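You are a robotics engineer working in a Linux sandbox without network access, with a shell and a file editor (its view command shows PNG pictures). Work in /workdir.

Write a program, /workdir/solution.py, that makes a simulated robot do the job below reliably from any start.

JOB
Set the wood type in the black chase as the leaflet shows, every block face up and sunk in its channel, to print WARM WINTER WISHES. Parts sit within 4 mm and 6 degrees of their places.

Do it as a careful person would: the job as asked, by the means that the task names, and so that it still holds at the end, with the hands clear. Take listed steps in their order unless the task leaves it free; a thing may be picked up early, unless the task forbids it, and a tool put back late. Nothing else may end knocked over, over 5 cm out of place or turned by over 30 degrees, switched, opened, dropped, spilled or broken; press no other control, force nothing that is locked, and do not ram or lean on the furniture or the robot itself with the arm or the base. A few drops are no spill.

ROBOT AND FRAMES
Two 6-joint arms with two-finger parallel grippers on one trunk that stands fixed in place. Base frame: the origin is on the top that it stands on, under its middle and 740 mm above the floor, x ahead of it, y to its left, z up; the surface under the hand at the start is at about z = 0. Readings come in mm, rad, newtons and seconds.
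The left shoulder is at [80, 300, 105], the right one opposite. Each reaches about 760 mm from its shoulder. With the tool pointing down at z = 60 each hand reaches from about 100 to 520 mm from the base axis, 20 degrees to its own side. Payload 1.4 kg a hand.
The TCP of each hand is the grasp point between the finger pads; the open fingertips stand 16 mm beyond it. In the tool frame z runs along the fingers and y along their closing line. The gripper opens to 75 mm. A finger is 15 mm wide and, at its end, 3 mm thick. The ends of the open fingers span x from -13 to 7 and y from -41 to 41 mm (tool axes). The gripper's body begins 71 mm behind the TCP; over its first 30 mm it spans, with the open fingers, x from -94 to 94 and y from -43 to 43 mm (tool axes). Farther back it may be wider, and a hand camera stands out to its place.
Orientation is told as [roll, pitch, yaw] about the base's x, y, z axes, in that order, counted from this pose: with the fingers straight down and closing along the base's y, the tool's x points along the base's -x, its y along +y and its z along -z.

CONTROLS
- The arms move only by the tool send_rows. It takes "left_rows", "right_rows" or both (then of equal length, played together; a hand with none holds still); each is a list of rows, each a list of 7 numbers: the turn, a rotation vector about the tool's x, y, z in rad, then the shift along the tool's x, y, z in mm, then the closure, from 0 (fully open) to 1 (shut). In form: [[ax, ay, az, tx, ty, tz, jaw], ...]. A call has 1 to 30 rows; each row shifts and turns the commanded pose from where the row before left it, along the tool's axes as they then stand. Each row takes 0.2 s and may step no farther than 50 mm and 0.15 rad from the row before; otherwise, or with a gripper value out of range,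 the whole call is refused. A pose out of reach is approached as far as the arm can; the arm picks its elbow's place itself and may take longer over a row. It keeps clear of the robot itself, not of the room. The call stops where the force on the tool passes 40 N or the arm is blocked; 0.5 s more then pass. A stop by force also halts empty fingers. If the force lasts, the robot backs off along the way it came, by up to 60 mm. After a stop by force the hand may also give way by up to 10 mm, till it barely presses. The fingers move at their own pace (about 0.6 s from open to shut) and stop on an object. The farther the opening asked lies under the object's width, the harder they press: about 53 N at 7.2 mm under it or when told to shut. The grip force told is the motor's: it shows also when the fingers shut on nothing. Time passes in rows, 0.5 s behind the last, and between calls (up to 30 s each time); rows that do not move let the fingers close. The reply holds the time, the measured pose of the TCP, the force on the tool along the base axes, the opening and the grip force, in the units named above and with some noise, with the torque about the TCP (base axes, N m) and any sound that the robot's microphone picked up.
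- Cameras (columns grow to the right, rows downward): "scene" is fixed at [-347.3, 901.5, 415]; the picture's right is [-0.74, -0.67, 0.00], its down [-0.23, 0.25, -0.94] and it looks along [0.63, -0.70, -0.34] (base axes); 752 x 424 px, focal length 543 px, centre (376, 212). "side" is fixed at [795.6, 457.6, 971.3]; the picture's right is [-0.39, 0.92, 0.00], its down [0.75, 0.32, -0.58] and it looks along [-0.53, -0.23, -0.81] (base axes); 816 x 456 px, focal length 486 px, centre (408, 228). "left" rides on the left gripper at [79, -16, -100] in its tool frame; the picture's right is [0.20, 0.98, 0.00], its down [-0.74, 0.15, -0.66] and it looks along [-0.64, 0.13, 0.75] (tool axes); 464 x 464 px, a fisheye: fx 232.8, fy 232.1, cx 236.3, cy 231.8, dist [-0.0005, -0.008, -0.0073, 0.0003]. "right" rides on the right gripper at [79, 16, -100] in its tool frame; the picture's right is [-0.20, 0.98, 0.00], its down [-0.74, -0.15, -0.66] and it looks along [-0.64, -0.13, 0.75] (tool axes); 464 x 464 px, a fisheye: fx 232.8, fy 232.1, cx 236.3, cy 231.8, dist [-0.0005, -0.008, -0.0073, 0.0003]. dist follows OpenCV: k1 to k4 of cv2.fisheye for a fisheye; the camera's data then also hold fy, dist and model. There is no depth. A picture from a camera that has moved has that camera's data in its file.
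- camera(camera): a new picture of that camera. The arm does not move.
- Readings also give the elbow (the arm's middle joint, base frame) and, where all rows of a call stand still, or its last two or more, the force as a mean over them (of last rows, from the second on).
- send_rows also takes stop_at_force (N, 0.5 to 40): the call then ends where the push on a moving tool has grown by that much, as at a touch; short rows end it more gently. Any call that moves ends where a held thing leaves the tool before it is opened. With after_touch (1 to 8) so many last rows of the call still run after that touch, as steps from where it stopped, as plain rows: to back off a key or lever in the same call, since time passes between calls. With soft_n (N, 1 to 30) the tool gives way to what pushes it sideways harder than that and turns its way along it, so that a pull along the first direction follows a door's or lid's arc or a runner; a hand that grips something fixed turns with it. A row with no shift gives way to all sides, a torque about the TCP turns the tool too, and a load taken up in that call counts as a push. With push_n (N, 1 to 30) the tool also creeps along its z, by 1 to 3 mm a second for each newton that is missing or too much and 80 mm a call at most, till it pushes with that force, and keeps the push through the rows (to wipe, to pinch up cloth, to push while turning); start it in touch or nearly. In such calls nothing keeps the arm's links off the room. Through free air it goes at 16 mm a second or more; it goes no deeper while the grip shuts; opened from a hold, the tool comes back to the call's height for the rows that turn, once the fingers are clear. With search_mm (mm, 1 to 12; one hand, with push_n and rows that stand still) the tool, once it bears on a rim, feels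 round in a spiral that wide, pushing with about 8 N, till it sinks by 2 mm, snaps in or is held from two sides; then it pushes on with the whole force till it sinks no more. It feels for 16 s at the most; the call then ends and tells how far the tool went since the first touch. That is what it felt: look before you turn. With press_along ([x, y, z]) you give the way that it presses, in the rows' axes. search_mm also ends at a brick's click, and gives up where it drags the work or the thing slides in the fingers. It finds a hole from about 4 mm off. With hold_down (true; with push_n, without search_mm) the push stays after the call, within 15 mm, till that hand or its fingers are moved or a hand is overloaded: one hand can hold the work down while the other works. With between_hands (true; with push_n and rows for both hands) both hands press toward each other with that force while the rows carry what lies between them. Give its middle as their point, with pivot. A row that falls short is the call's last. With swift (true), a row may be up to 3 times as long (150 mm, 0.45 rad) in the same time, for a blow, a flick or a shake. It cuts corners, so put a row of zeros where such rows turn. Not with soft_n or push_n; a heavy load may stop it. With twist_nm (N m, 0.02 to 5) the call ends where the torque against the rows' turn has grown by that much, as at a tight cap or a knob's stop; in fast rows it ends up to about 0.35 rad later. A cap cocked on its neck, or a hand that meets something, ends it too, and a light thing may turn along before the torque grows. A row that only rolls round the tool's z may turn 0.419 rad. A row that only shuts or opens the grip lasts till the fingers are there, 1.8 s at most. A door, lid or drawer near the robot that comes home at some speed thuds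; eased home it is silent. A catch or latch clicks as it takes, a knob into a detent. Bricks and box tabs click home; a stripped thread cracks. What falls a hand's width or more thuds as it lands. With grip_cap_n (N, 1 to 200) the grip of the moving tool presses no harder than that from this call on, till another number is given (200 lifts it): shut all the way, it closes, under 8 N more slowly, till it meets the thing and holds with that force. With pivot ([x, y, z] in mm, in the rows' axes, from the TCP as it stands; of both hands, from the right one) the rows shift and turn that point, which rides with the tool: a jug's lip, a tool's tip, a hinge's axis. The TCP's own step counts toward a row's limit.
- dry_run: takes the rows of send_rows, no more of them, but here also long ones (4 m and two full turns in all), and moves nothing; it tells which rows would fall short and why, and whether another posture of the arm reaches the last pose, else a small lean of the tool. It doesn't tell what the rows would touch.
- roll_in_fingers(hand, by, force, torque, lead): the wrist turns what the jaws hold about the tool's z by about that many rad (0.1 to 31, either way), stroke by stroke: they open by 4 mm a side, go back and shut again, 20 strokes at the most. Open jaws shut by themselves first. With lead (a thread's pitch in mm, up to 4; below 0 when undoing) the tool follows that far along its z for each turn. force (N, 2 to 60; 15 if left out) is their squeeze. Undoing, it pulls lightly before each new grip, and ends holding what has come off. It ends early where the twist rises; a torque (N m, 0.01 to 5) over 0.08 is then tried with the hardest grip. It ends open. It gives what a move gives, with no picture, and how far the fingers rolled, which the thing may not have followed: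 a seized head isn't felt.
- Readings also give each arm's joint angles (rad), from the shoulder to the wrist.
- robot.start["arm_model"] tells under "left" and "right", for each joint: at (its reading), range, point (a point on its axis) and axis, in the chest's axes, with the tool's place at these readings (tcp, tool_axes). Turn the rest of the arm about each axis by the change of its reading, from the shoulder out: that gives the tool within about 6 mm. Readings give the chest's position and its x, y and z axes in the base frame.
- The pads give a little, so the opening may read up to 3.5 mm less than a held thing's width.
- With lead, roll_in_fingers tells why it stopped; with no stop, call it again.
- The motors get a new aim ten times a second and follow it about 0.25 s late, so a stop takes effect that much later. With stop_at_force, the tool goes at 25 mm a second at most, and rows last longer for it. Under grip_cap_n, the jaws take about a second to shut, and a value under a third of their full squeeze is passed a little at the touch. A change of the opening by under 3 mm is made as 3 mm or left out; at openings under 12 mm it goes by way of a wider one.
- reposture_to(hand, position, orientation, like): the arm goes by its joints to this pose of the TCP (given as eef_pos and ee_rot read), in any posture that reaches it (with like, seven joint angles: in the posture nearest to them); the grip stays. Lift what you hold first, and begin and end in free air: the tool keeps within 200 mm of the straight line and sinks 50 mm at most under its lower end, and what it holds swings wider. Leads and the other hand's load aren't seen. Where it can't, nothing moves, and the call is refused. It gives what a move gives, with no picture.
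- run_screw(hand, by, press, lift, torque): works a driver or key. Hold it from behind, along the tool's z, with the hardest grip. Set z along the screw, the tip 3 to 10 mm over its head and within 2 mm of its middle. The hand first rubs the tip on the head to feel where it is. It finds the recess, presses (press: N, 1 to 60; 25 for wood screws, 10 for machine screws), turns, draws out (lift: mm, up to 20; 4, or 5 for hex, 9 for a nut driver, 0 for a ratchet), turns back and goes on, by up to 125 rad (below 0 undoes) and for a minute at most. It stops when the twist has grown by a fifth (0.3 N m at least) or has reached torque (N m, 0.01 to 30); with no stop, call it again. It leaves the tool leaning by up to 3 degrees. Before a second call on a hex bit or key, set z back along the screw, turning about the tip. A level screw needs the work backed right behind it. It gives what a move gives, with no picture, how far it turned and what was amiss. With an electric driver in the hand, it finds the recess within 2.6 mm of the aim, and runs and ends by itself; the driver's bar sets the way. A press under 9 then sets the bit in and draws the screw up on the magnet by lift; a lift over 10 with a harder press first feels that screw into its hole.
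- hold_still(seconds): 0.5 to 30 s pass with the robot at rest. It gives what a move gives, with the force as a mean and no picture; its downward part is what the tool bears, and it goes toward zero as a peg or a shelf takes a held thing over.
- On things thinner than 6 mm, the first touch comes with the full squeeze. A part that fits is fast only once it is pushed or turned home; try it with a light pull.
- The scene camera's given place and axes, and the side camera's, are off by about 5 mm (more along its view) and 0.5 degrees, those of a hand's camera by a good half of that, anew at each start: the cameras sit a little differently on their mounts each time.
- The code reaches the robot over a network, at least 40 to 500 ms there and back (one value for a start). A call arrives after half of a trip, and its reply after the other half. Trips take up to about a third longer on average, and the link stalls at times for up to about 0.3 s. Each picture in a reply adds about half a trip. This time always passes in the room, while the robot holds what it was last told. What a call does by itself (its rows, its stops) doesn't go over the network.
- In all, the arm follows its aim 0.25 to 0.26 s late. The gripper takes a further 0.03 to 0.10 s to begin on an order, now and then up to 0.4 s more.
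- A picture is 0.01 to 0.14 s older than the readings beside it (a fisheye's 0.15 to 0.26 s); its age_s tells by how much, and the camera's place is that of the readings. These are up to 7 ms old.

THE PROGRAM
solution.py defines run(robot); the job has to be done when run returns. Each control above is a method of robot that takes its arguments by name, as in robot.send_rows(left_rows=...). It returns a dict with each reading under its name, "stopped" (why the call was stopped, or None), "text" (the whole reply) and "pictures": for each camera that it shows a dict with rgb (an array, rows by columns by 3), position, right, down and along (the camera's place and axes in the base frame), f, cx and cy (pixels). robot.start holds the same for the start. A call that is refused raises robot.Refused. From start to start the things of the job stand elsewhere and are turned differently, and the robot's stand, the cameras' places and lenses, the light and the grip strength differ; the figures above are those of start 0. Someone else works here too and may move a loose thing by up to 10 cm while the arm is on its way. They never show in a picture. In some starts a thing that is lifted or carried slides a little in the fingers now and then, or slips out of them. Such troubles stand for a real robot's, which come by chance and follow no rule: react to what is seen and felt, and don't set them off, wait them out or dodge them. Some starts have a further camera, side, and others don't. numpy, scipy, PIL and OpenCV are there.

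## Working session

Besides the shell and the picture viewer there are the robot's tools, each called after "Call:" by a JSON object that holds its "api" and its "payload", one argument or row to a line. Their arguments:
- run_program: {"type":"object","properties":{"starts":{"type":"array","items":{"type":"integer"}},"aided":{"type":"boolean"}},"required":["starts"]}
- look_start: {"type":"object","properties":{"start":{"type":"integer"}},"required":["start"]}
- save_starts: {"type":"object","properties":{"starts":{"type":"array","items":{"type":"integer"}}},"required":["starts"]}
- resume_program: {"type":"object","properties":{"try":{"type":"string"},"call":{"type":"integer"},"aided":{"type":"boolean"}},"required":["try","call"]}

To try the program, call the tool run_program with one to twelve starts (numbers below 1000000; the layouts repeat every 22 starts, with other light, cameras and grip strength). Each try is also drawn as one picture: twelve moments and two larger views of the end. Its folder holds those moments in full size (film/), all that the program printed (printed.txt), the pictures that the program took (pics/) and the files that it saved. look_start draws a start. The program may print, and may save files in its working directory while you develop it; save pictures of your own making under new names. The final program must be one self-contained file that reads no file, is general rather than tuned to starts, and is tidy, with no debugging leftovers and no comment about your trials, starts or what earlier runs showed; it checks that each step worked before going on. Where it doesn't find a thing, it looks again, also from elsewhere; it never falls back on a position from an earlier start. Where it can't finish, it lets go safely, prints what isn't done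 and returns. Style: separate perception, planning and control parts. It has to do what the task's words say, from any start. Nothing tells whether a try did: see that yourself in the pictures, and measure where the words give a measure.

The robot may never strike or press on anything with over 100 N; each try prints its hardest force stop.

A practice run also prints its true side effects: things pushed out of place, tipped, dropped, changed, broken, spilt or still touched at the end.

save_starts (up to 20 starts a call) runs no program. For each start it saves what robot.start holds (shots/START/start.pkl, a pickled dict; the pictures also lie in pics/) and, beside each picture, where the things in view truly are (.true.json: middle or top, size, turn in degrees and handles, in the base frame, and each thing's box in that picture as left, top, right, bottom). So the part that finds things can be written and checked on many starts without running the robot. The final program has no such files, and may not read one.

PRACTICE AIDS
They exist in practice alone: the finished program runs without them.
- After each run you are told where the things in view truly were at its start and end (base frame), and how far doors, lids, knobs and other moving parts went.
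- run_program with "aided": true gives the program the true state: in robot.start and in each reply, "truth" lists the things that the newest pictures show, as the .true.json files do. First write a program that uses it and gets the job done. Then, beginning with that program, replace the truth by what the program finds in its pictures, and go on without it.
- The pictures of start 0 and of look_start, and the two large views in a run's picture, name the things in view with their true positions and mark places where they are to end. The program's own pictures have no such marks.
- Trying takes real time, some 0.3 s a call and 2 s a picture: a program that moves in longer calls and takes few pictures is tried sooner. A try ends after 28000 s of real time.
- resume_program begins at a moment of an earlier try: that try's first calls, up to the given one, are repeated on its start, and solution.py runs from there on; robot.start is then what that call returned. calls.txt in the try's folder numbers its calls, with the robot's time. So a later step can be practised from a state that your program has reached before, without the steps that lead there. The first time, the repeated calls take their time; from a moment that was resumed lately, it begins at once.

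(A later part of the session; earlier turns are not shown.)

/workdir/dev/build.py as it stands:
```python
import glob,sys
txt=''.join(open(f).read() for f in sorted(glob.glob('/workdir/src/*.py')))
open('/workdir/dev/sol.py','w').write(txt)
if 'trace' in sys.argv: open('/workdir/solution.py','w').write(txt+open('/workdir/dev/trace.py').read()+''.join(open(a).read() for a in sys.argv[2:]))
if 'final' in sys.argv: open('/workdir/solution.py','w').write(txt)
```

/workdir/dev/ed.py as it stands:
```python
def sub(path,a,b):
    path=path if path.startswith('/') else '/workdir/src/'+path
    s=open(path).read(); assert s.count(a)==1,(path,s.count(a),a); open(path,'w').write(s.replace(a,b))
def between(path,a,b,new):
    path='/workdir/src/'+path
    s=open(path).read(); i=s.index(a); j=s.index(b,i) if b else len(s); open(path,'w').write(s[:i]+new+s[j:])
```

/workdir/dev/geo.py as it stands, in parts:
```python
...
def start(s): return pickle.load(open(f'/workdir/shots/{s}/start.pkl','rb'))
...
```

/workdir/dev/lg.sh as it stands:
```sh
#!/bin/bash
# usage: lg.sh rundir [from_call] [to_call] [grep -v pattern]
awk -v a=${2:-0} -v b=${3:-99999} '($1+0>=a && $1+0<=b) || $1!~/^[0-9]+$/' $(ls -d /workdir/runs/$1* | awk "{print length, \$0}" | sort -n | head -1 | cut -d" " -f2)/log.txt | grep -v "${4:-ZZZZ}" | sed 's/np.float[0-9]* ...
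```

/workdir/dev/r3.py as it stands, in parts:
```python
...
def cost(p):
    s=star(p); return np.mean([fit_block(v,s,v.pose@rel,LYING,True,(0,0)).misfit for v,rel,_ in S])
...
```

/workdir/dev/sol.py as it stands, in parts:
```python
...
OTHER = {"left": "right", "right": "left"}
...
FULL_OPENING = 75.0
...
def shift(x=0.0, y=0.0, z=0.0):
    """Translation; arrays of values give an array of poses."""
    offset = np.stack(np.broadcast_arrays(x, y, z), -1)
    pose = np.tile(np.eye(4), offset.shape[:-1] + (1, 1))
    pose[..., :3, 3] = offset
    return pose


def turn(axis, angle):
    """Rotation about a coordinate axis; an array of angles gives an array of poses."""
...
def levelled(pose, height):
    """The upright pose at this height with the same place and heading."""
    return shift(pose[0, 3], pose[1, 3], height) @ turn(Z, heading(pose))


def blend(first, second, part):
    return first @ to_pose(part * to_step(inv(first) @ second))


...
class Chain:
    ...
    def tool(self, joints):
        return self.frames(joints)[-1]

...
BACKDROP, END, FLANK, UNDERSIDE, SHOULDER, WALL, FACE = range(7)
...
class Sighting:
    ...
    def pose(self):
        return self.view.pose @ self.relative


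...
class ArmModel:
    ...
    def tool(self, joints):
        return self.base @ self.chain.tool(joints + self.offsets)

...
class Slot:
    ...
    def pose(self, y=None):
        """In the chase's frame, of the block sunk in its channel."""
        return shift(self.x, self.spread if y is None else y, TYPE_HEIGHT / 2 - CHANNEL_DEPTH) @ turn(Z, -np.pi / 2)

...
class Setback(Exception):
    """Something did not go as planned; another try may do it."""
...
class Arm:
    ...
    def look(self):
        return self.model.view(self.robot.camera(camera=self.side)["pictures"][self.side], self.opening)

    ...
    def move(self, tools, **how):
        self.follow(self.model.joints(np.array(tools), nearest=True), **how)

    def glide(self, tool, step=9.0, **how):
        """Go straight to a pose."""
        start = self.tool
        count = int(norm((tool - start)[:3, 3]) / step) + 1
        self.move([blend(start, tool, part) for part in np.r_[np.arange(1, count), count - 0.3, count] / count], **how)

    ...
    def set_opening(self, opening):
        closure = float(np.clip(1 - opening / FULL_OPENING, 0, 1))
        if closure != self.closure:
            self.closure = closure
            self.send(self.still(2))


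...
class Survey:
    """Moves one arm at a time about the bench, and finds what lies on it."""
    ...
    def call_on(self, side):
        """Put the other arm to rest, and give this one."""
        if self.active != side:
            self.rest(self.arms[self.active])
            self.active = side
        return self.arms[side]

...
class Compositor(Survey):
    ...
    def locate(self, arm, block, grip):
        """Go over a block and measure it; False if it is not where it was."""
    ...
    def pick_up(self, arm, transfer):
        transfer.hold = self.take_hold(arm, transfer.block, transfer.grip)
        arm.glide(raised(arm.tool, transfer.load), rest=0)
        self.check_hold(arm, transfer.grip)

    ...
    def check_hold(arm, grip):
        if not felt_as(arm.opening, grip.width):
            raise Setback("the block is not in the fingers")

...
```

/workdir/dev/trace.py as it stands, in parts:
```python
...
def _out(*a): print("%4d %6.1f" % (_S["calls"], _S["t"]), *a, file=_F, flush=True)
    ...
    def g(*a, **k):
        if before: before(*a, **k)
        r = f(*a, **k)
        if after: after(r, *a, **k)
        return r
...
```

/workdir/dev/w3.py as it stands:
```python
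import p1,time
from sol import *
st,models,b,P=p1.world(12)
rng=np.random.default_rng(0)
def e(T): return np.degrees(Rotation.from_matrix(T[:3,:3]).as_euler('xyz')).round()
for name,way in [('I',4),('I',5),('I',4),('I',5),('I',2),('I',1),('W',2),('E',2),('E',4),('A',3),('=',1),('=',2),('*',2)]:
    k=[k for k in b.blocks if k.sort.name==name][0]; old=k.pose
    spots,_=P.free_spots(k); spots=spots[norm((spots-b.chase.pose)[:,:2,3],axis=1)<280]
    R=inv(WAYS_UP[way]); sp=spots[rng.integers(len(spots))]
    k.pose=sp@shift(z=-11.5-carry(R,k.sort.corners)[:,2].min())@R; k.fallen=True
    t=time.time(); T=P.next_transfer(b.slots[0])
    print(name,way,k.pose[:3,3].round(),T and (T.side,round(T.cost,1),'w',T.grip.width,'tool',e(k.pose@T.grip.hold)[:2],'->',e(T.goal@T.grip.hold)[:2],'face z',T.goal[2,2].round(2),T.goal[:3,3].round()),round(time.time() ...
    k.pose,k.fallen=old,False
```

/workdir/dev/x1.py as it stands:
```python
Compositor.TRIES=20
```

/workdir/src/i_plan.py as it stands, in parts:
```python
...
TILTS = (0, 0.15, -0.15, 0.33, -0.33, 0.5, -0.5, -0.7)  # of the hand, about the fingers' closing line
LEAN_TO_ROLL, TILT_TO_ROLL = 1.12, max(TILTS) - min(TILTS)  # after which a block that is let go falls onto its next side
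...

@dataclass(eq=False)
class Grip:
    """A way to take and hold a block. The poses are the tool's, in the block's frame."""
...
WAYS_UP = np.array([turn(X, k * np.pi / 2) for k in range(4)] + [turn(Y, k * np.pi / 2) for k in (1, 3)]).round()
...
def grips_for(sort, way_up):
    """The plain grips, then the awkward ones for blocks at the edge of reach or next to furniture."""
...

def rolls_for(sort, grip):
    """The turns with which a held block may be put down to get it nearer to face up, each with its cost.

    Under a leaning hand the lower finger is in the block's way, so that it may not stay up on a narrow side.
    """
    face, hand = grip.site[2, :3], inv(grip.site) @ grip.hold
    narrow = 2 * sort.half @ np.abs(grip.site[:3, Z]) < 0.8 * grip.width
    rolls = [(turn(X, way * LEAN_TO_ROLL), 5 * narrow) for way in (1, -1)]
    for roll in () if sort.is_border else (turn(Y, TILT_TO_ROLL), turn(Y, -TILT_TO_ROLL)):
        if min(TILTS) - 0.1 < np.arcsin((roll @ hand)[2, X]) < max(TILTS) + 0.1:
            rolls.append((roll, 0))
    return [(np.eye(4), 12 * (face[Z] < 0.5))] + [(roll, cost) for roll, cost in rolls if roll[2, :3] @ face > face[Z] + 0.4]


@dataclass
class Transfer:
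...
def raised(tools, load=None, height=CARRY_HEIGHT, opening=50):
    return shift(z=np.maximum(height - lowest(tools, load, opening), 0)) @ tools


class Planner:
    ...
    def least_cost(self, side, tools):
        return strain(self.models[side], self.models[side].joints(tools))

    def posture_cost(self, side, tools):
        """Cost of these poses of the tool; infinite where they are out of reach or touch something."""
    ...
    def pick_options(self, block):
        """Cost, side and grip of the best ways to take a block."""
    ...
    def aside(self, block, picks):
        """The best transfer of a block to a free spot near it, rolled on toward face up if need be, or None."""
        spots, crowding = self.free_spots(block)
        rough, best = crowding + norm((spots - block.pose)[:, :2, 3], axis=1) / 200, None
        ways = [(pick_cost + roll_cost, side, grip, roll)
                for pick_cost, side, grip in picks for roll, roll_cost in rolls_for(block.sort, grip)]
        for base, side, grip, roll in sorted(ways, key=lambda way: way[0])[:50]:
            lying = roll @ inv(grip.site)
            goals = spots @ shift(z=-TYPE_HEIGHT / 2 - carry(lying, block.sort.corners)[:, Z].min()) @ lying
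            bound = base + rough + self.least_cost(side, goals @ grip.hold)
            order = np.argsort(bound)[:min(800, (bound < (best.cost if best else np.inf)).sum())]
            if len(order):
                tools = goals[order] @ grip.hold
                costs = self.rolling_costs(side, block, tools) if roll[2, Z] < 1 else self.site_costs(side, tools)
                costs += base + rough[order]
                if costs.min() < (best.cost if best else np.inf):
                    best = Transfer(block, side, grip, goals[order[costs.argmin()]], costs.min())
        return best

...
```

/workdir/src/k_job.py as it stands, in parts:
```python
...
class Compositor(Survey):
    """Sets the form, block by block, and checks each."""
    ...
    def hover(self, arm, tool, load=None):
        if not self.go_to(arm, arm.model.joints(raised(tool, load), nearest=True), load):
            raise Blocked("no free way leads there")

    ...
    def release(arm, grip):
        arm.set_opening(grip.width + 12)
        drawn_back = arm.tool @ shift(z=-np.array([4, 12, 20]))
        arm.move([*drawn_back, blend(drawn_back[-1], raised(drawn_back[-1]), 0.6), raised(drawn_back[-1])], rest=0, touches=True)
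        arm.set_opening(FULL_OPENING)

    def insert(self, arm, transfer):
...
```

```bash
cd /workdir/dev; cat > e.py <<'E'
from ed import *
between('i_plan.py','def rolls_for(sort, grip):','@dataclass\nclass Transfer','''def rolls_for(sort, grip):
    """The turns with which a held block may be put down to get it nearer to face up, each with its cost.

    The less the block is then beyond its tipping point, the higher the cost; a finger under it takes from that.
    """
    face, hand, half = grip.site[2, :3], inv(grip.site) @ grip.hold, sort.half @ np.abs(grip.site[:3, :3])
    rolls = [(turn(X, way * LEAN_TO_ROLL), LEAN_TO_ROLL - np.arctan2(half[Y], half[Z]) - 0.12) for way in (1, -1)]
    for roll in () if sort.is_border else (turn(Y, TILT_TO_ROLL), turn(Y, -TILT_TO_ROLL)):
        if min(TILTS) - 0.1 < np.arcsin((roll @ hand)[2, X]) < max(TILTS) + 0.1:
            rolls.append((roll, TILT_TO_ROLL - np.arctan2(half[X], half[Z])))
    return [(np.eye(4), 14 * (face[Z] < 0.5))] + [
        (roll, 20 * max(0.3 - beyond, 0)) for roll, beyond in rolls if roll[2, :3] @ face > face[Z] + 0.4]


''')
sub('k_job.py','''        drawn_back = arm.tool @ shift(z=-np.array([4, 12, 20]))
''','''        drawn_back = arm.tool @ shift(z=-np.array([4, 12, 20]))
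        if abs(arm.tool[2, Y]) > 0.7:  # the lower finger has to slide out from under the block without lifting it
            drawn_back[:, 2, 3] = arm.tool[2, 3] - 1
''')
E
PYTHONPATH=. python3 e.py; cat > x10.py <<'E'

# practice: toss the borders and the I onto the table, several times each
STEPS = (STEPS[0], STEPS[2], STEPS[1], STEPS[3])
_pick = Compositor.pick_up
_SAB = Counter()
def _sabotage(s, arm, T):
    _pick(s, arm, T)
    b, k = s.bench, T.block
    i = next(i for i, slot in enumerate(b.slots) if slot.block is None)
    if k.fallen or _SAB[i] >= {0: 2, 1: 1, 2: 1, 3: 3}.get(i, 0): return
    _SAB[i] += 1; rng = np.random.default_rng(int(abs(arm.robot.start["left_eef_pos"][2]) * 10) + 10 * i + _SAB[i])
    hold, n = T.hold, 200
    lean = turn(X, rng.uniform(.9, 1.15, n) * rng.choice((-1, 1), n))
    if k.sort.name == "I": lean = turn(Y, rng.uniform(.75, 1.0, n) * rng.choice((-1, 1), n))
    tools = raised(k.pose @ lean @ hold, T.load, 40 if k.sort.name == "I" else 45)
    tools = tools[s.planner.posture_cost(arm.side, tools) < 3]
    if not len(tools): _out("NO DROP"); return
    s.hover(arm, tools[0], T.load)
    if k.sort.name == "I": arm.glide(shift(z=-30) @ tools[0], touches=True)
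    arm.set_opening(FULL_OPENING); arm.glide(raised(arm.tool, None, 60), touches=True); arm.set_opening(0)
    _out("DROPPED", k.sort.name, (arm.tool @ inv(hold))[:3, 3].round())
    raise Setback("sabotage")
Compositor.pick_up = _sabotage
_work = Compositor.work_on
def _work_on(s, slot):
    if s.bench.slots.index(slot) > 3: raise Setback("enough")
    return _work(s, slot)
Compositor.work_on = _work_on
E
python3 build.py trace x1.py x10.py; python3 w3.py | cut -c1-210 | sed 's/np.float64//g; s/array//g'
cat > ev.sh <<'E'
#!/bin/bash
# short story of the recoveries in a run
for d in /workdir/runs/$1*; do echo "== $(basename $d)"; grep "FALLEN\|DROPPED\|SETBACK\| SET \|PLAN.*regrip\|ANEW\|END\|STOP" $d/log.txt | grep -v sabotage | sed -E "s/^ *([0-9]+) +[0-9.]+ /\1:/; s/FALLEN \('(.)', '\([-0-9.]+ [-0-9.]+ ([-0-9]+)[.0-9]* \| ([-0-9]+)[.0-9]* ([-0-9]+)[.0-9]* .*/\1[z\2 \3,\4]/; s/FALLEN None.*/none/; s/[0-9]+:PLAN.*'(l|r)[a-z]*', 'regrip'.*'->', '\([^|]*\| ([-0-9]+)[.0-9]* ([-0-9]+)[.0-9]* .*/>\1(\2,\3)/; s/DROPPED (.).*/DROP\1/; s/SET (.{8}).*/SET \1/; s/SETBACK [a-zA-Z_.]*: (.{0,38}).*/!\1/; s/STOP (.{0,70}).*/STOP \1/" | tr '\n' ' '; echo; done
E
chmod +x ev.sh
```

```text
I 4 [363. 244.   8.] ('left', (5.5), 'w', (34.0), 'tool', ([-180.,   40.]), '->', ([180., -29.]), 'face z', (0.93), ([363., 244.,  14.])) 1.0
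I 5 [143. 124.   8.] ('left', (4.4), 'w', (34.0), 'tool', ([180., -29.]), '->', ([180.,  40.]), 'face z', (0.93), ([143., 124.,  14.])) 1.1
I 4 [ 383. -136.    8.] ('right', (5.7), 'w', (34.0), 'tool', ([-180.,   40.]), '->', ([180., -29.]), 'face z', (0.93), ([ 383., -176.,   14.])) 1.0
I 5 [ 343. -176.    8.] ('right', (5.9), 'w', (23.0), 'tool', ([180.,   0.]), '->', ([116.,   0.]), 'face z', (0.9), ([ 343., -176.,   14.])) 0.8
I 2 [ 443. -176.   12.] ('right', (1.4), 'w', (16.0), 'tool', ([-180.,    0.]), '->', ([116.,   0.]), 'face z', (-0.44), ([ 423., -176.,   12.])) 1.3
I 1 [ 363. -256.   17.] ('right', (0.2), 'w', (23.0), 'tool', ([-180.,    0.]), '->', ([116.,   0.]), 'face z', (0.9), ([ 383., -216.,   18.])) 0.8
W 2 [ 383. -256.   12.] ('right', (5.6), 'w', (34.0), 'tool', ([180.,   0.]), '->', ([116.,   0.]), 'face z', (-0.44), ([ 383., -256.,   20.])) 1.1
E 2 [ 303. -256.   12.] ('right', (3.8), 'w', (26.0), 'tool', ([180.,   0.]), '->', ([116.,   0.]), 'face z', (-0.44), ([ 383., -336.,   17.])) 1.2
E 4 [ 423. -196.   13.] ('right', (1.4), 'w', (23.0), 'tool', ([180.,   0.]), '->', ([116.,   0.]), 'face z', (0.9), ([ 443., -176.,   16.])) 1.0
A 3 [243. 244.  17.] ('left', (1.0), 'w', (23.0), 'tool', ([180.,   0.]), '->', ([116.,   0.]), 'face z', (0.9), ([323., 344.,  18.])) 0.9
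= 1 [323. 264.   8.] ('left', (5.9), 'w', (23.0), 'tool', ([180.,   0.]), '->', ([-116.,    0.]), 'face z', (0.9), ([443., 244.,  14.])) 1.2
= 2 [343. 284.  12.] ('left', (1.1), 'w', (17.0), 'tool', ([-180.,    0.]), '->', ([116.,   0.]), 'face z', (-0.44), ([403., 324.,  13.])) 1.3
* 2 [103. 104.  12.] ('right', (3.1), 'w', (22.0), 'tool', ([180.,   9.]), '->', ([116.,   4.]), 'face z', (-0.44), ([ 63., 124.,  15.])) 1.5
```

Call:
{"api": "run_program", "payload": {
  "starts": [84,83,81,76,74,73],
  "aided": true
}}

```text
start 84: the program ran to its end; ended at 1231 s after 761 calls; force stops 0; side effects: none; picture: runs/031_start84/film.png
truly, at the start (base frame, mm): diamond border block middle [461.0, 397.0, 12.0], turned -101.0 degrees; diamond border block middle [421.0, -306.0, 12.0], turned -14.0 degrees; star block middle [105.0, 2.0, 12.0], turned -45.0 degrees; letter w block middle [105.0, 113.0, 12.0], turned 132.0 degrees; letter a block middle [449.0, -121.0, 12.0], turned -62.0 degrees; letter r block middle [300.0, 291.0, 12.0], turned 0.0 degrees; letter m block middle [303.0, 507.0, 12.0], turned -8.0 degrees; star block middle [241.0, -43.0, 12.0], turned -158.0 degrees; letter w block middle [581.0, 387.0, 12.0], turned 101.0 degrees; letter i block middle [209.0, -201.0, 12.0], turned 107.0 degrees; letter n block middle [373.0, -108.0, 12.0], turned -178.0 degrees; letter t block middle [180.0, -129.0, 12.0], turned 160.0 degrees; letter e block middle [125.0, 238.0, 12.0], turned 128.0 degrees; letter r block middle [350.0, 416.0, 12.0], turned -41.0 degrees; letter w block middle [236.0, 420.0, 12.0], turned 24.0 degrees; letter i block middle [219.0, 540.0, 12.0], turned -149.0 degrees
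truly, at the end (base frame, mm): diamond border block middle [232.0, 120.0, 15.0], turned 90.0 degrees; diamond border block middle [438.0, 120.0, 15.0], turned 90.0 degrees; star block middle [105.0, 2.0, 12.0], turned -45.0 degrees; letter w block middle [105.0, 113.0, 12.0], turned 132.0 degrees; letter a block middle [449.0, -121.0, 12.0], turned -62.0 degrees; letter r block middle [300.0, 291.0, 12.0], turned 0.0 degrees; letter m block middle [303.0, 507.0, 12.0], turned -8.0 degrees; star block middle [241.0, -43.0, 12.0], turned -158.0 degrees; letter w block middle [581.0, 387.0, 12.0], turned 101.0 degrees; letter i block middle [280.0, -356.0, 12.0], turned -74.0 degrees; letter n block middle [373.0, -108.0, 12.0], turned -178.0 degrees; letter t block middle [178.0, -129.0, 12.0], turned 160.0 degrees; letter e block middle [125.0, 238.0, 12.0], turned 128.0 degrees; letter r block middle [350.0, 416.0, 12.0], turned -41.0 degrees; letter w block middle [335.0, 52.0, 15.0], turned -89.0 degrees; letter i block middle [335.0, 88.0, 15.0], turned -88.0 degrees
far border: sabotage; trying again
far border: sabotage; trying again
far border: the right arm stopped short: stopped in row 6 (right hand): the held thing left the tool; the commanded pose is now the measured one; trying again
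near border: sabotage; trying again
W of WINTER: sabotage; trying again
I of WINTER: sabotage; trying again
solution.py:2642: UserWarning: Gimbal lock detected. Setting third angle to zero since it is not possible to uniquely determine all angles.
  if after: after(r, *a, **k)
I of WINTER: sabotage; trying again
I of WINTER: sabotage; trying again
Not done: enough. Still open: N of WINTER, T of WINTER, E of WINTER, R of WINTER, * of *WARM*, W of *WARM*, A of *WARM*, R of *WARM*, M of *WARM*, * of *WARM*, W of WISHES, I of WISHES, S of WISHES, H of WISHES, E of WISHES, S of WISHES.

start 83: the program ran to its end; ended at 799 s after 350 calls; force stops 0; side effects: none; picture: runs/031_start83/film.png
truly, at the start (base frame, mm): diamond border block middle [544.0, 314.0, 12.0], turned 159.0 degrees; diamond border block middle [466.0, -359.0, 12.0], turned -79.0 degrees; star block middle [198.0, -394.0, 12.0], turned -33.0 degrees; letter w block middle [373.0, -371.0, 12.0], turned -66.0 degrees; letter a block middle [306.0, -133.0, 12.0], turned 172.0 degrees; letter r block middle [274.0, 303.0, 12.0], turned 177.0 degrees; letter m block middle [182.0, 258.0, 12.0], turned -105.0 degrees; star block middle [120.0, -171.0, 12.0], turned -64.0 degrees; letter w block middle [394.0, 288.0, 12.0], turned 100.0 degrees; letter i block middle [246.0, -273.0, 12.0], turned 97.0 degrees; letter n block middle [149.0, -302.0, 12.0], turned -127.0 degrees; letter t block middle [324.0, -224.0, 12.0], turned -68.0 degrees; letter e block middle [86.0, 105.0, 12.0], turned 53.0 degrees; letter r block middle [148.0, 123.0, 12.0], turned -178.0 degrees; letter w block middle [366.0, 443.0, 12.0], turned -145.0 degrees; letter i block middle [182.0, 347.0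, 12.0], turned 106.0 degrees
truly, at the end (base frame, mm): diamond border block middle [437.0, 19.0, 15.0], turned 90.0 degrees; diamond border block middle [647.0, -484.0, 8.0], turned 91.0 degrees; star block middle [168.0, -473.0, 12.0], turned -32.0 degrees; letter w block middle [373.0, -371.0, 12.0], turned -66.0 degrees; letter a block middle [306.0, -133.0, 12.0], turned 172.0 degrees; letter r block middle [274.0, 303.0, 12.0], turned 177.0 degrees; letter m block middle [182.0, 258.0, 12.0], turned -105.0 degrees; star block middle [120.0, -171.0, 12.0], turned -64.0 degrees; letter w block middle [394.0, 288.0, 12.0], turned 100.0 degrees; letter i block middle [246.0, -273.0, 12.0], turned 97.0 degrees; letter n block middle [149.0, -302.0, 12.0], turned -127.0 degrees; letter t block middle [324.0, -224.0, 12.0], turned -68.0 degrees; letter e block middle [86.0, 105.0, 12.0], turned 53.0 degrees; letter r block middle [148.0, 123.0, 12.0], turned -178.0 degrees; letter w block middle [366.0, 443.0, 12.0], turned -145.0 degrees; letter i block middle [182.0, 347.0, 12.0], turned 106.0 degrees
near border: sabotage; trying again
near border: the right arm stopped short: stopped in row 1 (right hand): the held thing left the tool; the commanded pose is now the measured one; trying again
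Not done: the near border could not be set. Still open: near border, W of WINTER, I of WINTER, N of WINTER, T of WINTER, E of WINTER, R of WINTER, * of *WARM*, W of *WARM*, A of *WARM*, R of *WARM*, M of *WARM*, * of *WARM*, W of WISHES, I of WISHES, S of WISHES, H of WISHES, E of WISHES, S of WISHES.

start 81: the program ran to its end; ended at 1685 s after 948 calls; force stops 0; side effects: none; picture: runs/031_start81/film.png
truly, at the start (base frame, mm): diamond border block middle [472.0, 538.0, 12.0], turned -120.0 degrees; diamond border block middle [431.0, -98.0, 12.0], turned -88.0 degrees; star block middle [233.0, -211.0, 12.0], turned -85.0 degrees; letter w block middle [377.0, 36.0, 12.0], turned -72.0 degrees; letter a block middle [105.0, 97.0, 12.0], turned 63.0 degrees; letter r block middle [306.0, 524.0, 12.0], turned 157.0 degrees; letter m block middle [322.0, 458.0, 12.0], turned -82.0 degrees; star block middle [287.0, -12.0, 12.0], turned 175.0 degrees; letter w block middle [266.0, 638.0, 12.0], turned -165.0 degrees; letter i block middle [219.0, -62.0, 12.0], turned 152.0 degrees; letter n block middle [293.0, 71.0, 12.0], turned -101.0 degrees; letter t block middle [201.0, 40.0, 12.0], turned 67.0 degrees; letter e block middle [217.0, 462.0, 12.0], turned -27.0 degrees; letter r block middle [137.0, 576.0, 12.0], turned 91.0 degrees; letter w block middle [324.0, 388.0, 12.0], turned 31.0 degrees; letter i block middle [153.0, 205.0, 12.0], turned -58.0 degrees
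truly, at the end (base frame, mm): diamond border block middle [437.0, 220.0, 15.0], turned -90.0 degrees; diamond border block middle [233.0, 221.0, 15.0], turned -90.0 degrees; star block middle [233.0, -211.0, 12.0], turned -85.0 degrees; letter w block middle [336.0, 152.0, 15.0], turned -90.0 degrees; letter a block middle [105.0, 97.0, 12.0], turned 63.0 degrees; letter r block middle [306.0, 524.0, 12.0], turned 157.0 degrees; letter m block middle [322.0, 458.0, 12.0], turned -82.0 degrees; star block middle [287.0, -12.0, 12.0], turned 175.0 degrees; letter w block middle [266.0, 638.0, 12.0], turned -165.0 degrees; letter i block middle [335.0, 188.0, 15.0], turned 90.0 degrees; letter n block middle [293.0, 71.0, 12.0], turned -101.0 degrees; letter t block middle [201.0, 40.0, 12.0], turned 67.0 degrees; letter e block middle [217.0, 462.0, 12.0], turned -27.0 degrees; letter r block middle [137.0, 576.0, 12.0], turned 91.0 degrees; letter w block middle [333.0, 376.0, 12.0], turned 41.0 degrees; letter i block middle [153.0, 205.0, 12.0], turned -58.0 degrees
far border: sabotage; trying again
far border: sabotage; trying again
near border: the right arm stopped short: stopped in row 6 (right hand): the held thing left the tool; the commanded pose is now the measured one; trying again
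near border: sabotage; trying again
near border: the block is not in the fingers; trying again
near border: the left arm stopped short: stopped in row 4 (left hand): the held thing left the tool; the commanded pose is now the measured one; trying again
W of WINTER: sabotage; trying again
I of WINTER: the left arm stopped short: out of reach; trying again
I of WINTER: sabotage; trying again
solution.py:2642: UserWarning: Gimbal lock detected. Setting third angle to zero since it is not possible to uniquely determine all angles.
  if after: after(r, *a, **k)
I of WINTER: sabotage; trying again
Not done: enough. Still open: N of WINTER, T of WINTER, E of WINTER, R of WINTER, * of *WARM*, W of *WARM*, A of *WARM*, R of *WARM*, M of *WARM*, * of *WARM*, W of WISHES, I of WISHES, S of WISHES, H of WISHES, E of WISHES, S of WISHES.

start 76: the program ran to its end; ended at 759 s after 464 calls; force stops 0; side effects: none; picture: runs/031_start76/film.png
truly, at the start (base frame, mm): diamond border block middle [452.0, 372.0, 12.0], turned 74.0 degrees; diamond border block middle [431.0, -282.0, 12.0], turned -95.0 degrees; star block middle [275.0, -149.0, 12.0], turned -99.0 degrees; letter w block middle [201.0, -303.0, 12.0], turned 38.0 degrees; letter a block middle [521.0, -266.0, 12.0], turned -47.0 degrees; letter r block middle [338.0, 289.0, 12.0], turned 136.0 degrees; letter m block middle [57.0, 114.0, 12.0], turned 62.0 degrees; star block middle [335.0, -271.0, 12.0], turned -82.0 degrees; letter w block middle [548.0, 319.0, 12.0], turned -113.0 degrees; letter i block middle [275.0, -268.0, 12.0], turned -114.0 degrees; letter n block middle [434.0, -444.0, 12.0], turned -23.0 degrees; letter t block middle [83.0, -10.0, 12.0], turned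 180.0 degrees; letter e block middle [132.0, 187.0, 12.0], turned -90.0 degrees; letter r block middle [181.0, 402.0, 12.0], turned -116.0 degrees; letter w block middle [322.0, 193.0, 12.0], turned 139.0 degrees; letter i block middle [346.0, 422.0, 12.0], turned 153.0 degrees
truly, at the end (base frame, mm): diamond border block middle [233.0, 20.0, 15.0], turned -90.0 degrees; diamond border block middle [437.0, 20.0, 15.0], turned -90.0 degrees; star block middle [275.0, -149.0, 12.0], turned -99.0 degrees; letter w block middle [334.0, -49.0, 15.0], turned -90.0 degrees; letter a block middle [521.0, -266.0, 12.0], turned -47.0 degrees; letter r block middle [338.0, 289.0, 12.0], turned 136.0 degrees; letter m block middle [57.0, 114.0, 12.0], turned 62.0 degrees; star block middle [335.0, -271.0, 12.0], turned -82.0 degrees; letter w block middle [548.0, 319.0, 12.0], turned -113.0 degrees; letter i block middle [245.0, -364.0, 12.0], turned -136.0 degrees; letter n block middle [434.0, -444.0, 12.0], turned -23.0 degrees; letter t block middle [83.0, -10.0, 12.0], turned 180.0 degrees; letter e block middle [132.0, 187.0, 12.0], turned -90.0 degrees; letter r block middle [181.0, 402.0, 12.0], turned -116.0 degrees; letter w block middle [322.0, 193.0, 12.0], turned 139.0 degrees; letter i block middle [335.0, -13.0, 15.0], turned 91.0 degrees
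far border: sabotage; trying again
far border: sabotage; trying again
near border: sabotage; trying again
I of WINTER: sabotage; trying again
solution.py:2642: UserWarning: Gimbal lock detected. Setting third angle to zero since it is not possible to uniquely determine all angles.
  if after: after(r, *a, **k)
I of WINTER: sabotage; trying again
Not done: enough. Still open: N of WINTER, T of WINTER, E of WINTER, R of WINTER, * of *WARM*, W of *WARM*, A of *WARM*, R of *WARM*, M of *WARM*, * of *WARM*, W of WISHES, I of WISHES, S of WISHES, H of WISHES, E of WISHES, S of WISHES.

start 74: the program ran to its end; ended at 495 s after 212 calls; force stops 0; side effects: none; picture: runs/031_start74/film.png
truly, at the start (base frame, mm): diamond border block middle [446.0, 99.0, 12.0], turned -85.0 degrees; diamond border block middle [497.0, -523.0, 12.0], turned -162.0 degrees; star block middle [166.0, -271.0, 12.0], turned -49.0 degrees; letter w block middle [82.0, -421.0, 12.0], turned -170.0 degrees; letter a block middle [199.0, -457.0, 12.0], turned 156.0 degrees; letter r block middle [266.0, -11.0, 12.0], turned -15.0 degrees; letter m block middle [532.0, 95.0, 12.0], turned 29.0 degrees; star block middle [269.0, -598.0, 12.0], turned -51.0 degrees; letter w block middle [331.0, 48.0, 12.0], turned -114.0 degrees; letter i block middle [201.0, -346.0, 12.0], turned -26.0 degrees; letter n block middle [312.0, -460.0, 12.0], turned 32.0 degrees; letter t block middle [429.0, -432.0, 12.0], turned 163.0 degrees; letter e block middle [213.0, 59.0, 12.0], turned 15.0 degrees; letter r block middle [262.0, 165.0, 12.0], turned 116.0 degrees; letter w block middle [81.0, -163.0, 12.0], turned 116.0 degrees; letter i block middle [82.0, -106.0, 12.0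], turned -104.0 degrees
truly, at the end (base frame, mm): diamond border block middle [446.0, 99.0, 12.0], turned -85.0 degrees; diamond border block middle [569.0, -609.0, 8.0], turned -105.0 degrees; star block middle [166.0, -271.0, 12.0], turned -49.0 degrees; letter w block middle [82.0, -421.0, 12.0], turned -170.0 degrees; letter a block middle [199.0, -457.0, 12.0], turned 156.0 degrees; letter r block middle [266.0, -11.0, 12.0], turned -15.0 degrees; letter m block middle [532.0, 95.0, 12.0], turned 29.0 degrees; star block middle [269.0, -598.0, 12.0], turned -51.0 degrees; letter w block middle [331.0, 48.0, 12.0], turned -114.0 degrees; letter i block middle [201.0, -346.0, 12.0], turned -26.0 degrees; letter n block middle [312.0, -460.0, 12.0], turned 32.0 degrees; letter t block middle [429.0, -432.0, 12.0], turned 163.0 degrees; letter e block middle [213.0, 59.0, 12.0], turned 15.0 degrees; letter r block middle [262.0, 165.0, 12.0], turned 116.0 degrees; letter w block middle [81.0, -163.0, 12.0], turned 116.0 degrees; letter i block middle [82.0, -106.0, 12.0], turned -104.0 degrees
far border: sabotage; trying again
Not done: the far border could not be set. Still open: far border, near border, W of WINTER, I of WINTER, N of WINTER, T of WINTER, E of WINTER, R of WINTER, * of *WARM*, W of *WARM*, A of *WARM*, R of *WARM*, M of *WARM*, * of *WARM*, W of WISHES, I of WISHES, S of WISHES, H of WISHES, E of WISHES, S of WISHES.

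start 73: the program ran to its end; ended at 520 s after 252 calls; force stops 0; side effects: none; picture: runs/031_start73/film.png
truly, at the start (base frame, mm): diamond border block middle [499.0, 513.0, 12.0], turned -3.0 degrees; diamond border block middle [296.0, 41.0, 12.0], turned -5.0 degrees; star block middle [255.0, 362.0, 12.0], turned 87.0 degrees; letter w block middle [295.0, -260.0, 12.0], turned -38.0 degrees; letter a block middle [225.0, -67.0, 12.0], turned 162.0 degrees; letter r block middle [411.0, 644.0, 12.0], turned 67.0 degrees; letter m block middle [193.0, 382.0, 12.0], turned 91.0 degrees; star block middle [460.0, 72.0, 12.0], turned 124.0 degrees; letter w block middle [256.0, 481.0, 12.0], turned -176.0 degrees; letter i block middle [519.0, -201.0, 12.0], turned -61.0 degrees; letter n block middle [104.0, -62.0, 12.0], turned -88.0 degrees; letter t block middle [290.0, -40.0, 12.0], turned 119.0 degrees; letter e block middle [122.0, 532.0, 12.0], turned 179.0 degrees; letter r block middle [318.0, 446.0, 12.0], turned 94.0 degrees; letter w block middle [358.0, 514.0, 12.0], turned 114.0 degrees; letter i block middle [180.0, 476.0, 12.0], turned 65.0 degrees
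truly, at the end (base frame, mm): diamond border block middle [556.0, 571.0, 8.0], turned -43.0 degrees; diamond border block middle [463.0, -35.0, 12.0], turned 135.0 degrees; star block middle [255.0, 362.0, 12.0], turned 87.0 degrees; letter w block middle [295.0, -260.0, 12.0], turned -38.0 degrees; letter a block middle [225.0, -67.0, 12.0], turned 162.0 degrees; letter r block middle [411.0, 644.0, 12.0], turned 67.0 degrees; letter m block middle [193.0, 382.0, 12.0], turned 91.0 degrees; star block middle [460.0, 72.0, 12.0], turned 124.0 degrees; letter w block middle [256.0, 481.0, 12.0], turned -176.0 degrees; letter i block middle [519.0, -201.0, 12.0], turned -61.0 degrees; letter n block middle [104.0, -62.0, 12.0], turned -88.0 degrees; letter t block middle [290.0, -40.0, 12.0], turned 119.0 degrees; letter e block middle [122.0, 532.0, 12.0], turned 179.0 degrees; letter r block middle [318.0, 446.0, 12.0], turned 94.0 degrees; letter w block middle [358.0, 514.0, 12.0], turned 114.0 degrees; letter i block middle [180.0, 476.0, 12.0], turned 65.0 degrees
far border: sabotage; trying again
far border: sabotage; trying again
Not done: the far border could not be set. Still open: far border, near border, W of WINTER, I of WINTER, N of WINTER, T of WINTER, E of WINTER, R of WINTER, * of *WARM*, W of *WARM*, A of *WARM*, R of *WARM*, M of *WARM*, * of *WARM*, W of WISHES, I of WISHES, S of WISHES, H of WISHES, E of WISHES, S of WISHES.
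```

```bash
cd /workdir/dev; ./ev.sh 031
```

```text
== 031_start73
82:DROP= 97:=[z12 90,0] >r(25,0) 140:DROP= 155:=[z8 -90,0] 168:=[z8 -90,0] >l(-25,0) 198:=[z8 -90,0] 198:LOOK ANEW 211:=[z8 -90,0] 211:LOOK ANEW 224:=[z8 -90,0] 224:LOOK ANEW 237:=[z8 90,0] 237:LOOK ANEW 250:=[z8 90,0] 252:END cpu 127 pics 54 rss 310 
== 031_start74
70:DROP= 85:=[z8 90,0] >r(25,0) 115:=[z8 90,0] >r(25,0) 145:=[z8 -90,0] 145:LOOK ANEW 158:=[z8 90,0] 158:LOOK ANEW 171:=[z8 -90,0] 171:LOOK ANEW 184:=[z8 -90,0] 184:LOOK ANEW 197:=[z8 -90,-0] 197:LOOK ANEW 210:=[z8 -90,0] 212:END cpu 129 pics 47 rss 306 
== 031_start76
71:DROP= 86:=[z8 90,0] >l(25,0) 116:=[z12 90,-0] >l(25,0) 152:DROP= 191:SET far bord 211:DROP= 227:=[z12 -58,0] >l(-25,0) 275:SET near bor >r(0,0) 320:SET W of WIN 337:DROPI 352:I[z8 121,90] >r(0,21) 394:DROPI 409:I[z8 114,90] >r(-0,21) 462:SET I of WIN 464:END cpu 86 pics 62 rss 303 
== 031_start81
81:DROP= 96:=[z12 90,0] >l(25,0) 138:DROP= 154:=[z8 90,0] >l(25,0) 184:=[z8 -90,0] >l(-90,0) 216:=[z8 90,0] >l(25,0) 270:SET far bord >r(0,0) 285:STOP stopped in row 6 (right hand): the held thing left the tool; the comma 285:SETBACK <run_path>.Setback: the right arm stopped short: stopped in row 6 (right hand): the held thing left the tool; the commanded pose is now the measured one 301:=[z8 90,0] >r(25,0) >r(0,0) 337:DROP= 352:=[z12 -86,1] 364:=[z13 -84,1] >r(-25,0) 375:SETBACK <run_path>.Setback: the block is not in the fingers 391:=[z11 -180,0] >r(115,0) 421:=[z11 84,0] >r(25,0) >r(0,0) 488:STOP stopped in row 4 (left hand): the held thing left the tool; the comman 488:SETBACK <run_path>.Setback: the left arm stopped short: stopped in row 4 (left hand): the held thing left the tool; the commanded pose is now the measured one 503:=[z8 -90,0] 515:=[z8 90,0] >r(25,0) 580:SET near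 bor 602:DROPW 633:SET W of WIN 653:STOP None time_s: 1192.4 left_eef_pos: [193.9, -67.9, 60.5] left_ee_rot: [- 653:SETBACK <run_path>.Setback: the left arm stopped short: out of reach 682:DROPI 697:I[z8 171,90] >r(0,21) 744:DROPI 759:I[z8 -130,90] >r(0,25) 794:I[z8 -44,-90] >l(0,-25) 825:I[z8 149,90] >r(0,25) 860:I[z8 -117,90] >r(-0,21) >r(0,0) >r(0,0) 946:SET I of WIN 948:END cpu 229 pics 122 rss 350 
== 031_start83
89:SET far bord 107:DROP= 123:=[z11 -180,0] 135:=[z11 180,0] >r(115,0) 167:=[z8 -90,0] >r(-25,0) 201:=[z8 -90,0] >r(-25,0) 234:=[z8 90,0] >r(25,0) 247:STOP stopped in row 1 (right hand): the held thing left the tool; the comma 247:SETBACK <run_path>.Setback: the right arm stopped short: stopped in row 1 (right hand): the held thing left the tool; the commanded pose is now the measured one 264:=[z8 -90,0] >r(-25,0) 295:=[z8 -90,0] 295:LOOK ANEW 309:=[z8 90,0] 309:LOOK ANEW 322:=[z8 -90,0] 322:LOOK ANEW 335:=[z8 90,0] 335:LOOK ANEW 348:=[z8 -90,0] 350:END cpu 162 pics 63 rss 312 
== 031_start84
83:DROP= 98:=[z15 180,0] 110:=[z11 -180,0] >l(115,0) 143:=[z8 -90,0] >l(-25,0) 185:DROP= 200:=[z8 90,0] >l(25,0) >r(0,0) 237:STOP stopped in row 6 (right hand): the held thing left the tool; the comma 237:SETBACK <run_path>.Setback: the right arm stopped short: stopped in row 6 (right hand): the held thing left the tool; the commanded pose is now the measured one >r(0,0) 290:SET far bord >l(0,0) 311:DROP= 327:=[z8 90,0] >l(25,0) 363:=[z8 -90,0] >l(-25,0) 395:=[z8 90,0] >l(25,0) 442:SET near bor 458:DROPW 473:W[z17 -90,0] >l(-25,0) 518:SET W of WIN 542:DROPI 557:I[z8 -65,-90] >r(0,-21) 594:DROPI 609:I[z8 -168,90] >r(0,25) 638:I[z8 -107,-90] >r(0,-21) >r(0,0) 675:DROPI 690:I[z8 99,90] >r(-0,21) >l(0,0) 759:SET I of WIN 761:END cpu 165 pics 100 rss 332 
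```

```bash
cd /workdir/dev; for x in "031_start84 228 238" "031_start81 276 286" "031_start81 478 489" "031_start83 238 248"; do echo "= $x"; W=170 ./lg.sh $x "study\|TEXT\|sight\|SETBACK" | tail -6; done; echo; W=170 ./lg.sh 031_start74 92 106 "study\|TEXT\|sight"; echo; W=170 ./lg.sh 031_start73 104 118 "study\|TEXT\|sight"; grep -l "held thing" ../runs/02[3-9]*/printed.txt | while read f; do echo $f $(grep "held thing" $f | cut -d: -f1,3 | tr '\n' ';'); done
```

```text
= 031_start84 228 238
 230 408.9 mv r 3 [ 430. -316. 48.] err [ 0.2 -0.1 2.3] [-1 -4 -4 4 2 1] F [-0.1, -0.2, 1.4] w 35.1 
 232 410.8 mv r 4 [ 430. -316. 29.] err [ 1. -0.4 2.1] [-1 -5 -2 0 0 2] F [0.1, 0.0, 1.9] w 35.1 
 234 412.7 mv r 1 [ 430. -316. 26.] err [ 0.7 -0.6 0.1] [-1 2 -4 1 -1 -1] F [-2.8, 0.4, 1.2] w 35.1 T
 235 414.0 open 0 16.0
 237 416.2 STOP stopped in row 6 (right hand): the held thing left the tool; the commanded pose is now the measured one time_s: 416.2 left_eef_pos: [205.4, 354.0, 84.2] l
 238 418.1 mv r 5 [ 430. -316. 94.] err [-0.1 -0.5 -1.7] [-2 7 -3 3 1 0] F [0.1, -0.3, -2.7] w 0.0 T
= 031_start81 276 286
 278 532.6 mv r 3 [424. -93. 47.] err [ 0.5 -0.6 0.7] [-1 -4 4 -3 0 -5] F [0.4, 0.3, 1.2] w 35.0 
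 280 534.8 mv r 4 [424. -92. 30.] err [-0.3 -0.2 2.6] [-1 -8 3 0 1 3] F [-1.5, -1.0, 0.8] w 35.0 
 282 537.0 mv r 1 [424. -93. 27.] err [-0.4 -1. 0.2] [-1 -4 6 -1 1 -5] F [-2.7, -2.2, 0.6] w 35.0 T
 283 538.6 open 0 16.1
 285 541.2 STOP stopped in row 6 (right hand): the held thing left the tool; the commanded pose is now the measured one time_s: 541.2 left_eef_pos: [203.6, 356.9, 85.1] l
 286 543.4 mv r 6 [421. -93. 98.] err [-1.1 0.1 1.7] [ 2 -6 3 1 -1 0] F [-5.0, -3.4, -1.8] w 0.0 T
= 031_start81 478 489
 481 912.3 mv l 1 [118. -52. 29.] err [-1.5 3.5 0.3] [-3 -6 9 6 0 7] F [-1.0, 4.8, -1.4] w 34.8 T
 483 914.6 mv l 1 [119. -56. 28.] err [-1.2 0.7 -0.2] [-4 -7 10 -7 0 7] F [-0.2, 2.2, 0.5] w 34.8 T
 484 916.0 open 0 15.8
 486 918.3 mv l 6 [118. -54. 66.] err [-1.1 2.2 -1. ] [ -1 -14 25 -16 -1 0] F [0.9, -1.8, -2.4] w 15.8 
 488 920.6 STOP stopped in row 4 (left hand): the held thing left the tool; the commanded pose is now the measured one time_s: 920.6 left_eef_pos: [183.1, 3.2, 87.9] left
 489 922.2 mv l 3 [184. 21. 95.] err [ 0.3 -0.2 -1.4] [ 1 2 4 -5 0 1] F [-0.9, 0.2, -2.1] w 0.0 T
= 031_start83 238 248
 240 517.2 mv r 4 [ 583. -466. 27.] err [ 0.3 -1.8 2.9] [-3 -5 0 -2 0 -2] F [-2.3, 0.4, 1.2] w 42.9 T
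 242 519.7 mv r 1 [ 582. -464. 24.] err [-0.8 -0.9 0.9] [-2 3 -9 10 1 -4] F [-4.1, 1.7, -0.9] w 42.9 T
 243 521.2 open 0 22.8
 245 523.8 mv r 6 [ 582. -464. 66.] err [-0. 0.4 -1.5] [ 1 17 -29 19 -2 1] F [-7.4, 2.5, -0.8] w 23.9 
 247 525.8 STOP stopped in row 1 (right hand): the held thing left the tool; the commanded pose is now the measured one time_s: 525.8 left_eef_pos: [201.3, 355.6, 84.2] l
 248 528.0 mv r 5 [ 584. -466. 94.] err [10.8 -4.6 -1.3] [ 1 25 -35 -32 0 2] F [1.7, -1.7, -1.0] w 0.0 T

 92 196.5 open 0 22.4
 94 198.9 mv r 6 [ 484. -558. 64.] err [ 0.1 0.3 -0.6] [ 1 5 -7 6 1 -1] F [-10.6, 7.7, -3.6] w 22.4 
 96 203.4 mv r 14 [ 477. -585. 68.] err [-0.3 2.2 -2.5] [ 2 -1 -1 15 3 0] F [2.7, -2.2, -1.7] w 22.4 
 98 206.2 mv r 6 [ 477. -587. 23.] err [-0.5 0.4 -3.2] [ 1 5 -1 7 -2 -1] F [-0.4, 0.5, 1.9] w 22.4 
 99 207.6 mv r 2 [ 480. -587. 22.] err [2.4 0.5 3.7] [ 3 -2 -3 -6 3 -1] F [-0.5, 0.2, 2.8] w 22.4 T
 100 209.2 open 35.0 35.3
 101 211.1 mv r 5 [ 466. -586. 74.] err [ 1.6 -1.1 4.1] [ 1 -3 -5 -3 0 0] F [0.1, 0.0, -3.6] w 35.3 T
 102 212.6 open 75.0 74.9
 102 212.6 LOSE = (506.0 -569.8 11.5 | 0.0 0.0 60.3)
 102 212.6 SEARCH AGAIN
 102 212.6 HUNT [ 504. -570. 22.] missing =
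 104 216.5 mv r 10 [ 463. -517. 122.] err [ 0.9 -0.9 4.4] [-1 -7 -3 -3 1 -1] F [-2.0, -0.6, -2.0] w 74.9 

 104 190.8 mv r 3 [262. 13. 42.] err [-1.5 -0.4 -0.6] [ 3 -1 4 1 0 -4] F [0.5, -0.1, 1.9] w 41.1 
 105 192.3 mv r 3 [264. 12. 27.] err [-0. -1.6 -1.1] [-3 -2 7 -3 2 -2] F [0.2, 0.8, 1.9] w 41.1 T
 106 193.6 open 0 22.4
 108 195.7 mv r 6 [264. 12. 61.] err [-0.3 0.6 -3. ] [ 3 4 8 -12 -2 4] F [0.4, 0.9, -1.9] w 22.4 
 111 204.5 mv r 34 [469. -77. 65.] err [-1.4 -1.3 -4.5] [ -1 1 -5 30 -3 -10] F [0.1, 1.8, 1.6] w 22.4 
 113 206.8 mv r 6 [470. -76. 24.] err [-0.8 -1. -1.1] [-2 1 4 -4 3 2] F [0.6, -0.3, 1.4] w 22.4 
 114 208.1 mv r 2 [472. -75. 23.] err [0.9 0.2 5.1] [-1 -9 2 -8 3 4] F [-3.1, -0.7, 4.9] w 22.4 T
 115 209.4 open 35.0 35.1
 116 211.1 mv r 5 [461. -87. 72.] err [ 1.3 -0.1 2.2] [ -2 2 2 -21 4 2] F [0.2, 0.6, -3.6] w 35.4 T
 117 212.4 open 75.0 74.9
 117 212.4 LOSE = (463.1 -47.7 11.5 | 0.0 0.0 135.0)
 117 212.4 SEARCH AGAIN
 117 212.4 HUNT [462. -48. 22.] missing =
../runs/025_start36/printed.txt I of WINTER: stopped in row 2 (left hand);
../runs/026_start59/printed.txt far border: stopped in row 9 (left hand);
../runs/029_start84/printed.txt near border: stopped in row 7 (right hand);
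```

```bash
cd /workdir/dev; cat > e.py <<'E'
from ed import *
sub('i_plan.py','''        rough, best = crowding + norm((spots - block.pose)[:, :2, 3], axis=1) / 200, None
''','''        again = spots @ turn(Z, np.array([[0], [np.pi]])) @ grips_for(block.sort, 0)[0][0].hold
        rough = (crowding + norm((spots - block.pose)[:, :2, 3], axis=1) / 200
                 + 2 * np.min([self.least_cost(side, again).min(0) for side in OTHER], 0))
        best = None
''')
sub('i_plan.py','"""The best transfer of a block to a free spot near it, rolled on toward face up if need be, or None."""','"""The best transfer of a block to a handy spot near it, rolled on toward face up if need be, or None."""')
E
PYTHONPATH=. python3 e.py; cat > x11.py <<'E'

# practice: roll a border onto its side and back, in variants
def _truth(arm, k):
    arm.look()
    ts = [t for t in _S["last"]["truth"] if "border" in t["name"]]
    t = min(ts, key=lambda t: norm(np.array(t["centre"][:2]) - k.pose[:2, 3]))
    return np.array(t["centre"], float)
def _down(s, arm, T, press, spare, level):
    s.hover(arm, T.goal @ T.hold, T.load); s.check_hold(arm, T.grip)
    tool = T.goal @ T.hold
    arm.glide(shift(z=5) @ tool); arm.glide(shift(z=-press) @ tool, touches=True)
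    rest = (arm.tool - tool)[2, 3]; F = _S["last"][arm.side + "_force"][2]
    T.block.pose, T.hold = arm.tool @ inv(T.hold), None
    arm.set_opening(T.grip.width + spare); rest2 = (arm.tool - tool)[2, 3]
    back = arm.tool @ shift(z=-np.array([4, 12, 20]))
    if level: back[:, 2, 3] = arm.tool[2, 3] - level
    arm.move([*back, blend(back[-1], raised(back[-1]), 0.6), raised(back[-1])], rest=0, touches=True)
    arm.set_opening(FULL_OPENING)
    return round(rest, 1), round(rest2, 1), F
def _form(s):
    b, P = s.bench, s.planner; G = globals(); real = G["rolls_for"]
    k = min((k for k in b.blocks if k.sort.is_border), key=lambda k: P.pick_options(k)[0][0])
    _, side, grip = P.pick_options(k)[0]; arm = s.call_on(side); s.locate(arm, k, grip)
    off = k.pose[:3, 3] - _truth(arm, k); off[2] = 0
    rng = np.random.default_rng(int(abs(arm.robot.start["left_eef_pos"][2]) * 10)); up = True
    variants = [v for _ in range(3) for v in rng.permutation(np.array(VARIANTS))]
    for less, lean, press, spare, level in variants[:COUNT]:
        if up:
            G["rolls_for"] = lambda sort, grip: [(turn(X, w * 1.12), 0) for w in (1, -1)]
            T = P.aside(k, [o for o in P.pick_options(k) if o[1] == side]); G["rolls_for"] = real
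            s.pick_up(arm, T); _down(s, arm, T, 2.5, 12, 1)
            way = min(WAYS_UP[[1, 3]], key=lambda w: -(k.pose @ w)[2, 2])
            flat = levelled(k.pose @ way, 8.5) @ inv(way)
            k.pose = flat; t = _truth(arm, k); k.pose[:2, 3] = (t + off)[:2]
            if t[2] > 10: _out("ROLL odd", t); return
        k.fallen = True; G["LEAN_TO_ROLL"] = lean
        picks = [(c, sd, replace(g, approach=g.approach @ shift(z=-less), hold=g.hold @ shift(z=-less))) for c, sd, g in P.pick_options(k) if sd == side and g.approach is g.hold]
        T = P.aside(k, picks)
        if T is None or abs(T.goal[2, 2]) < .5: _out("ROLL no plan", lean); up = False; continue
        before = k.pose; s.pick_up(arm, T); deeper = (inv(T.grip.hold) @ T.hold)[2, 3]; w = arm.opening
        r = _down(s, arm, T, press, spare, level)
        t = _truth(arm, k); up = t[2] > 10
        _out("ROLL", less, lean, press, spare, level, int(up), "deeper", round(deeper, 1), "w", w, *r, t.round())
        way = np.eye(4) if up else inv(before) @ levelled(before @ T.grip.site, before[2, 3])
        k.pose = levelled(k.pose @ way, 11.5 if up else 8.5) @ inv(way); k.pose[:2, 3] = (t + off)[:2]; k.fallen = not up
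    raise Setback("enough")
Compositor.set_form = _form
_search = Survey.search
Survey.search = lambda s: None if any(k.sort.is_border for k in s.bench.blocks) else _search(s)
VARIANTS = [(0, 1.12, 2.5, 12, 1), (0, 1.12, 7, 12, 1), (3, 1.12, 2.5, 12, 1), (3, 1.12, 7, 12, 1), (3, 1.12, 7, 6, 1), (3, 1.17, 7, 8, 1)]
COUNT = 12
E
python3 build.py trace x1.py x11.py
```

```text
(no output)
```

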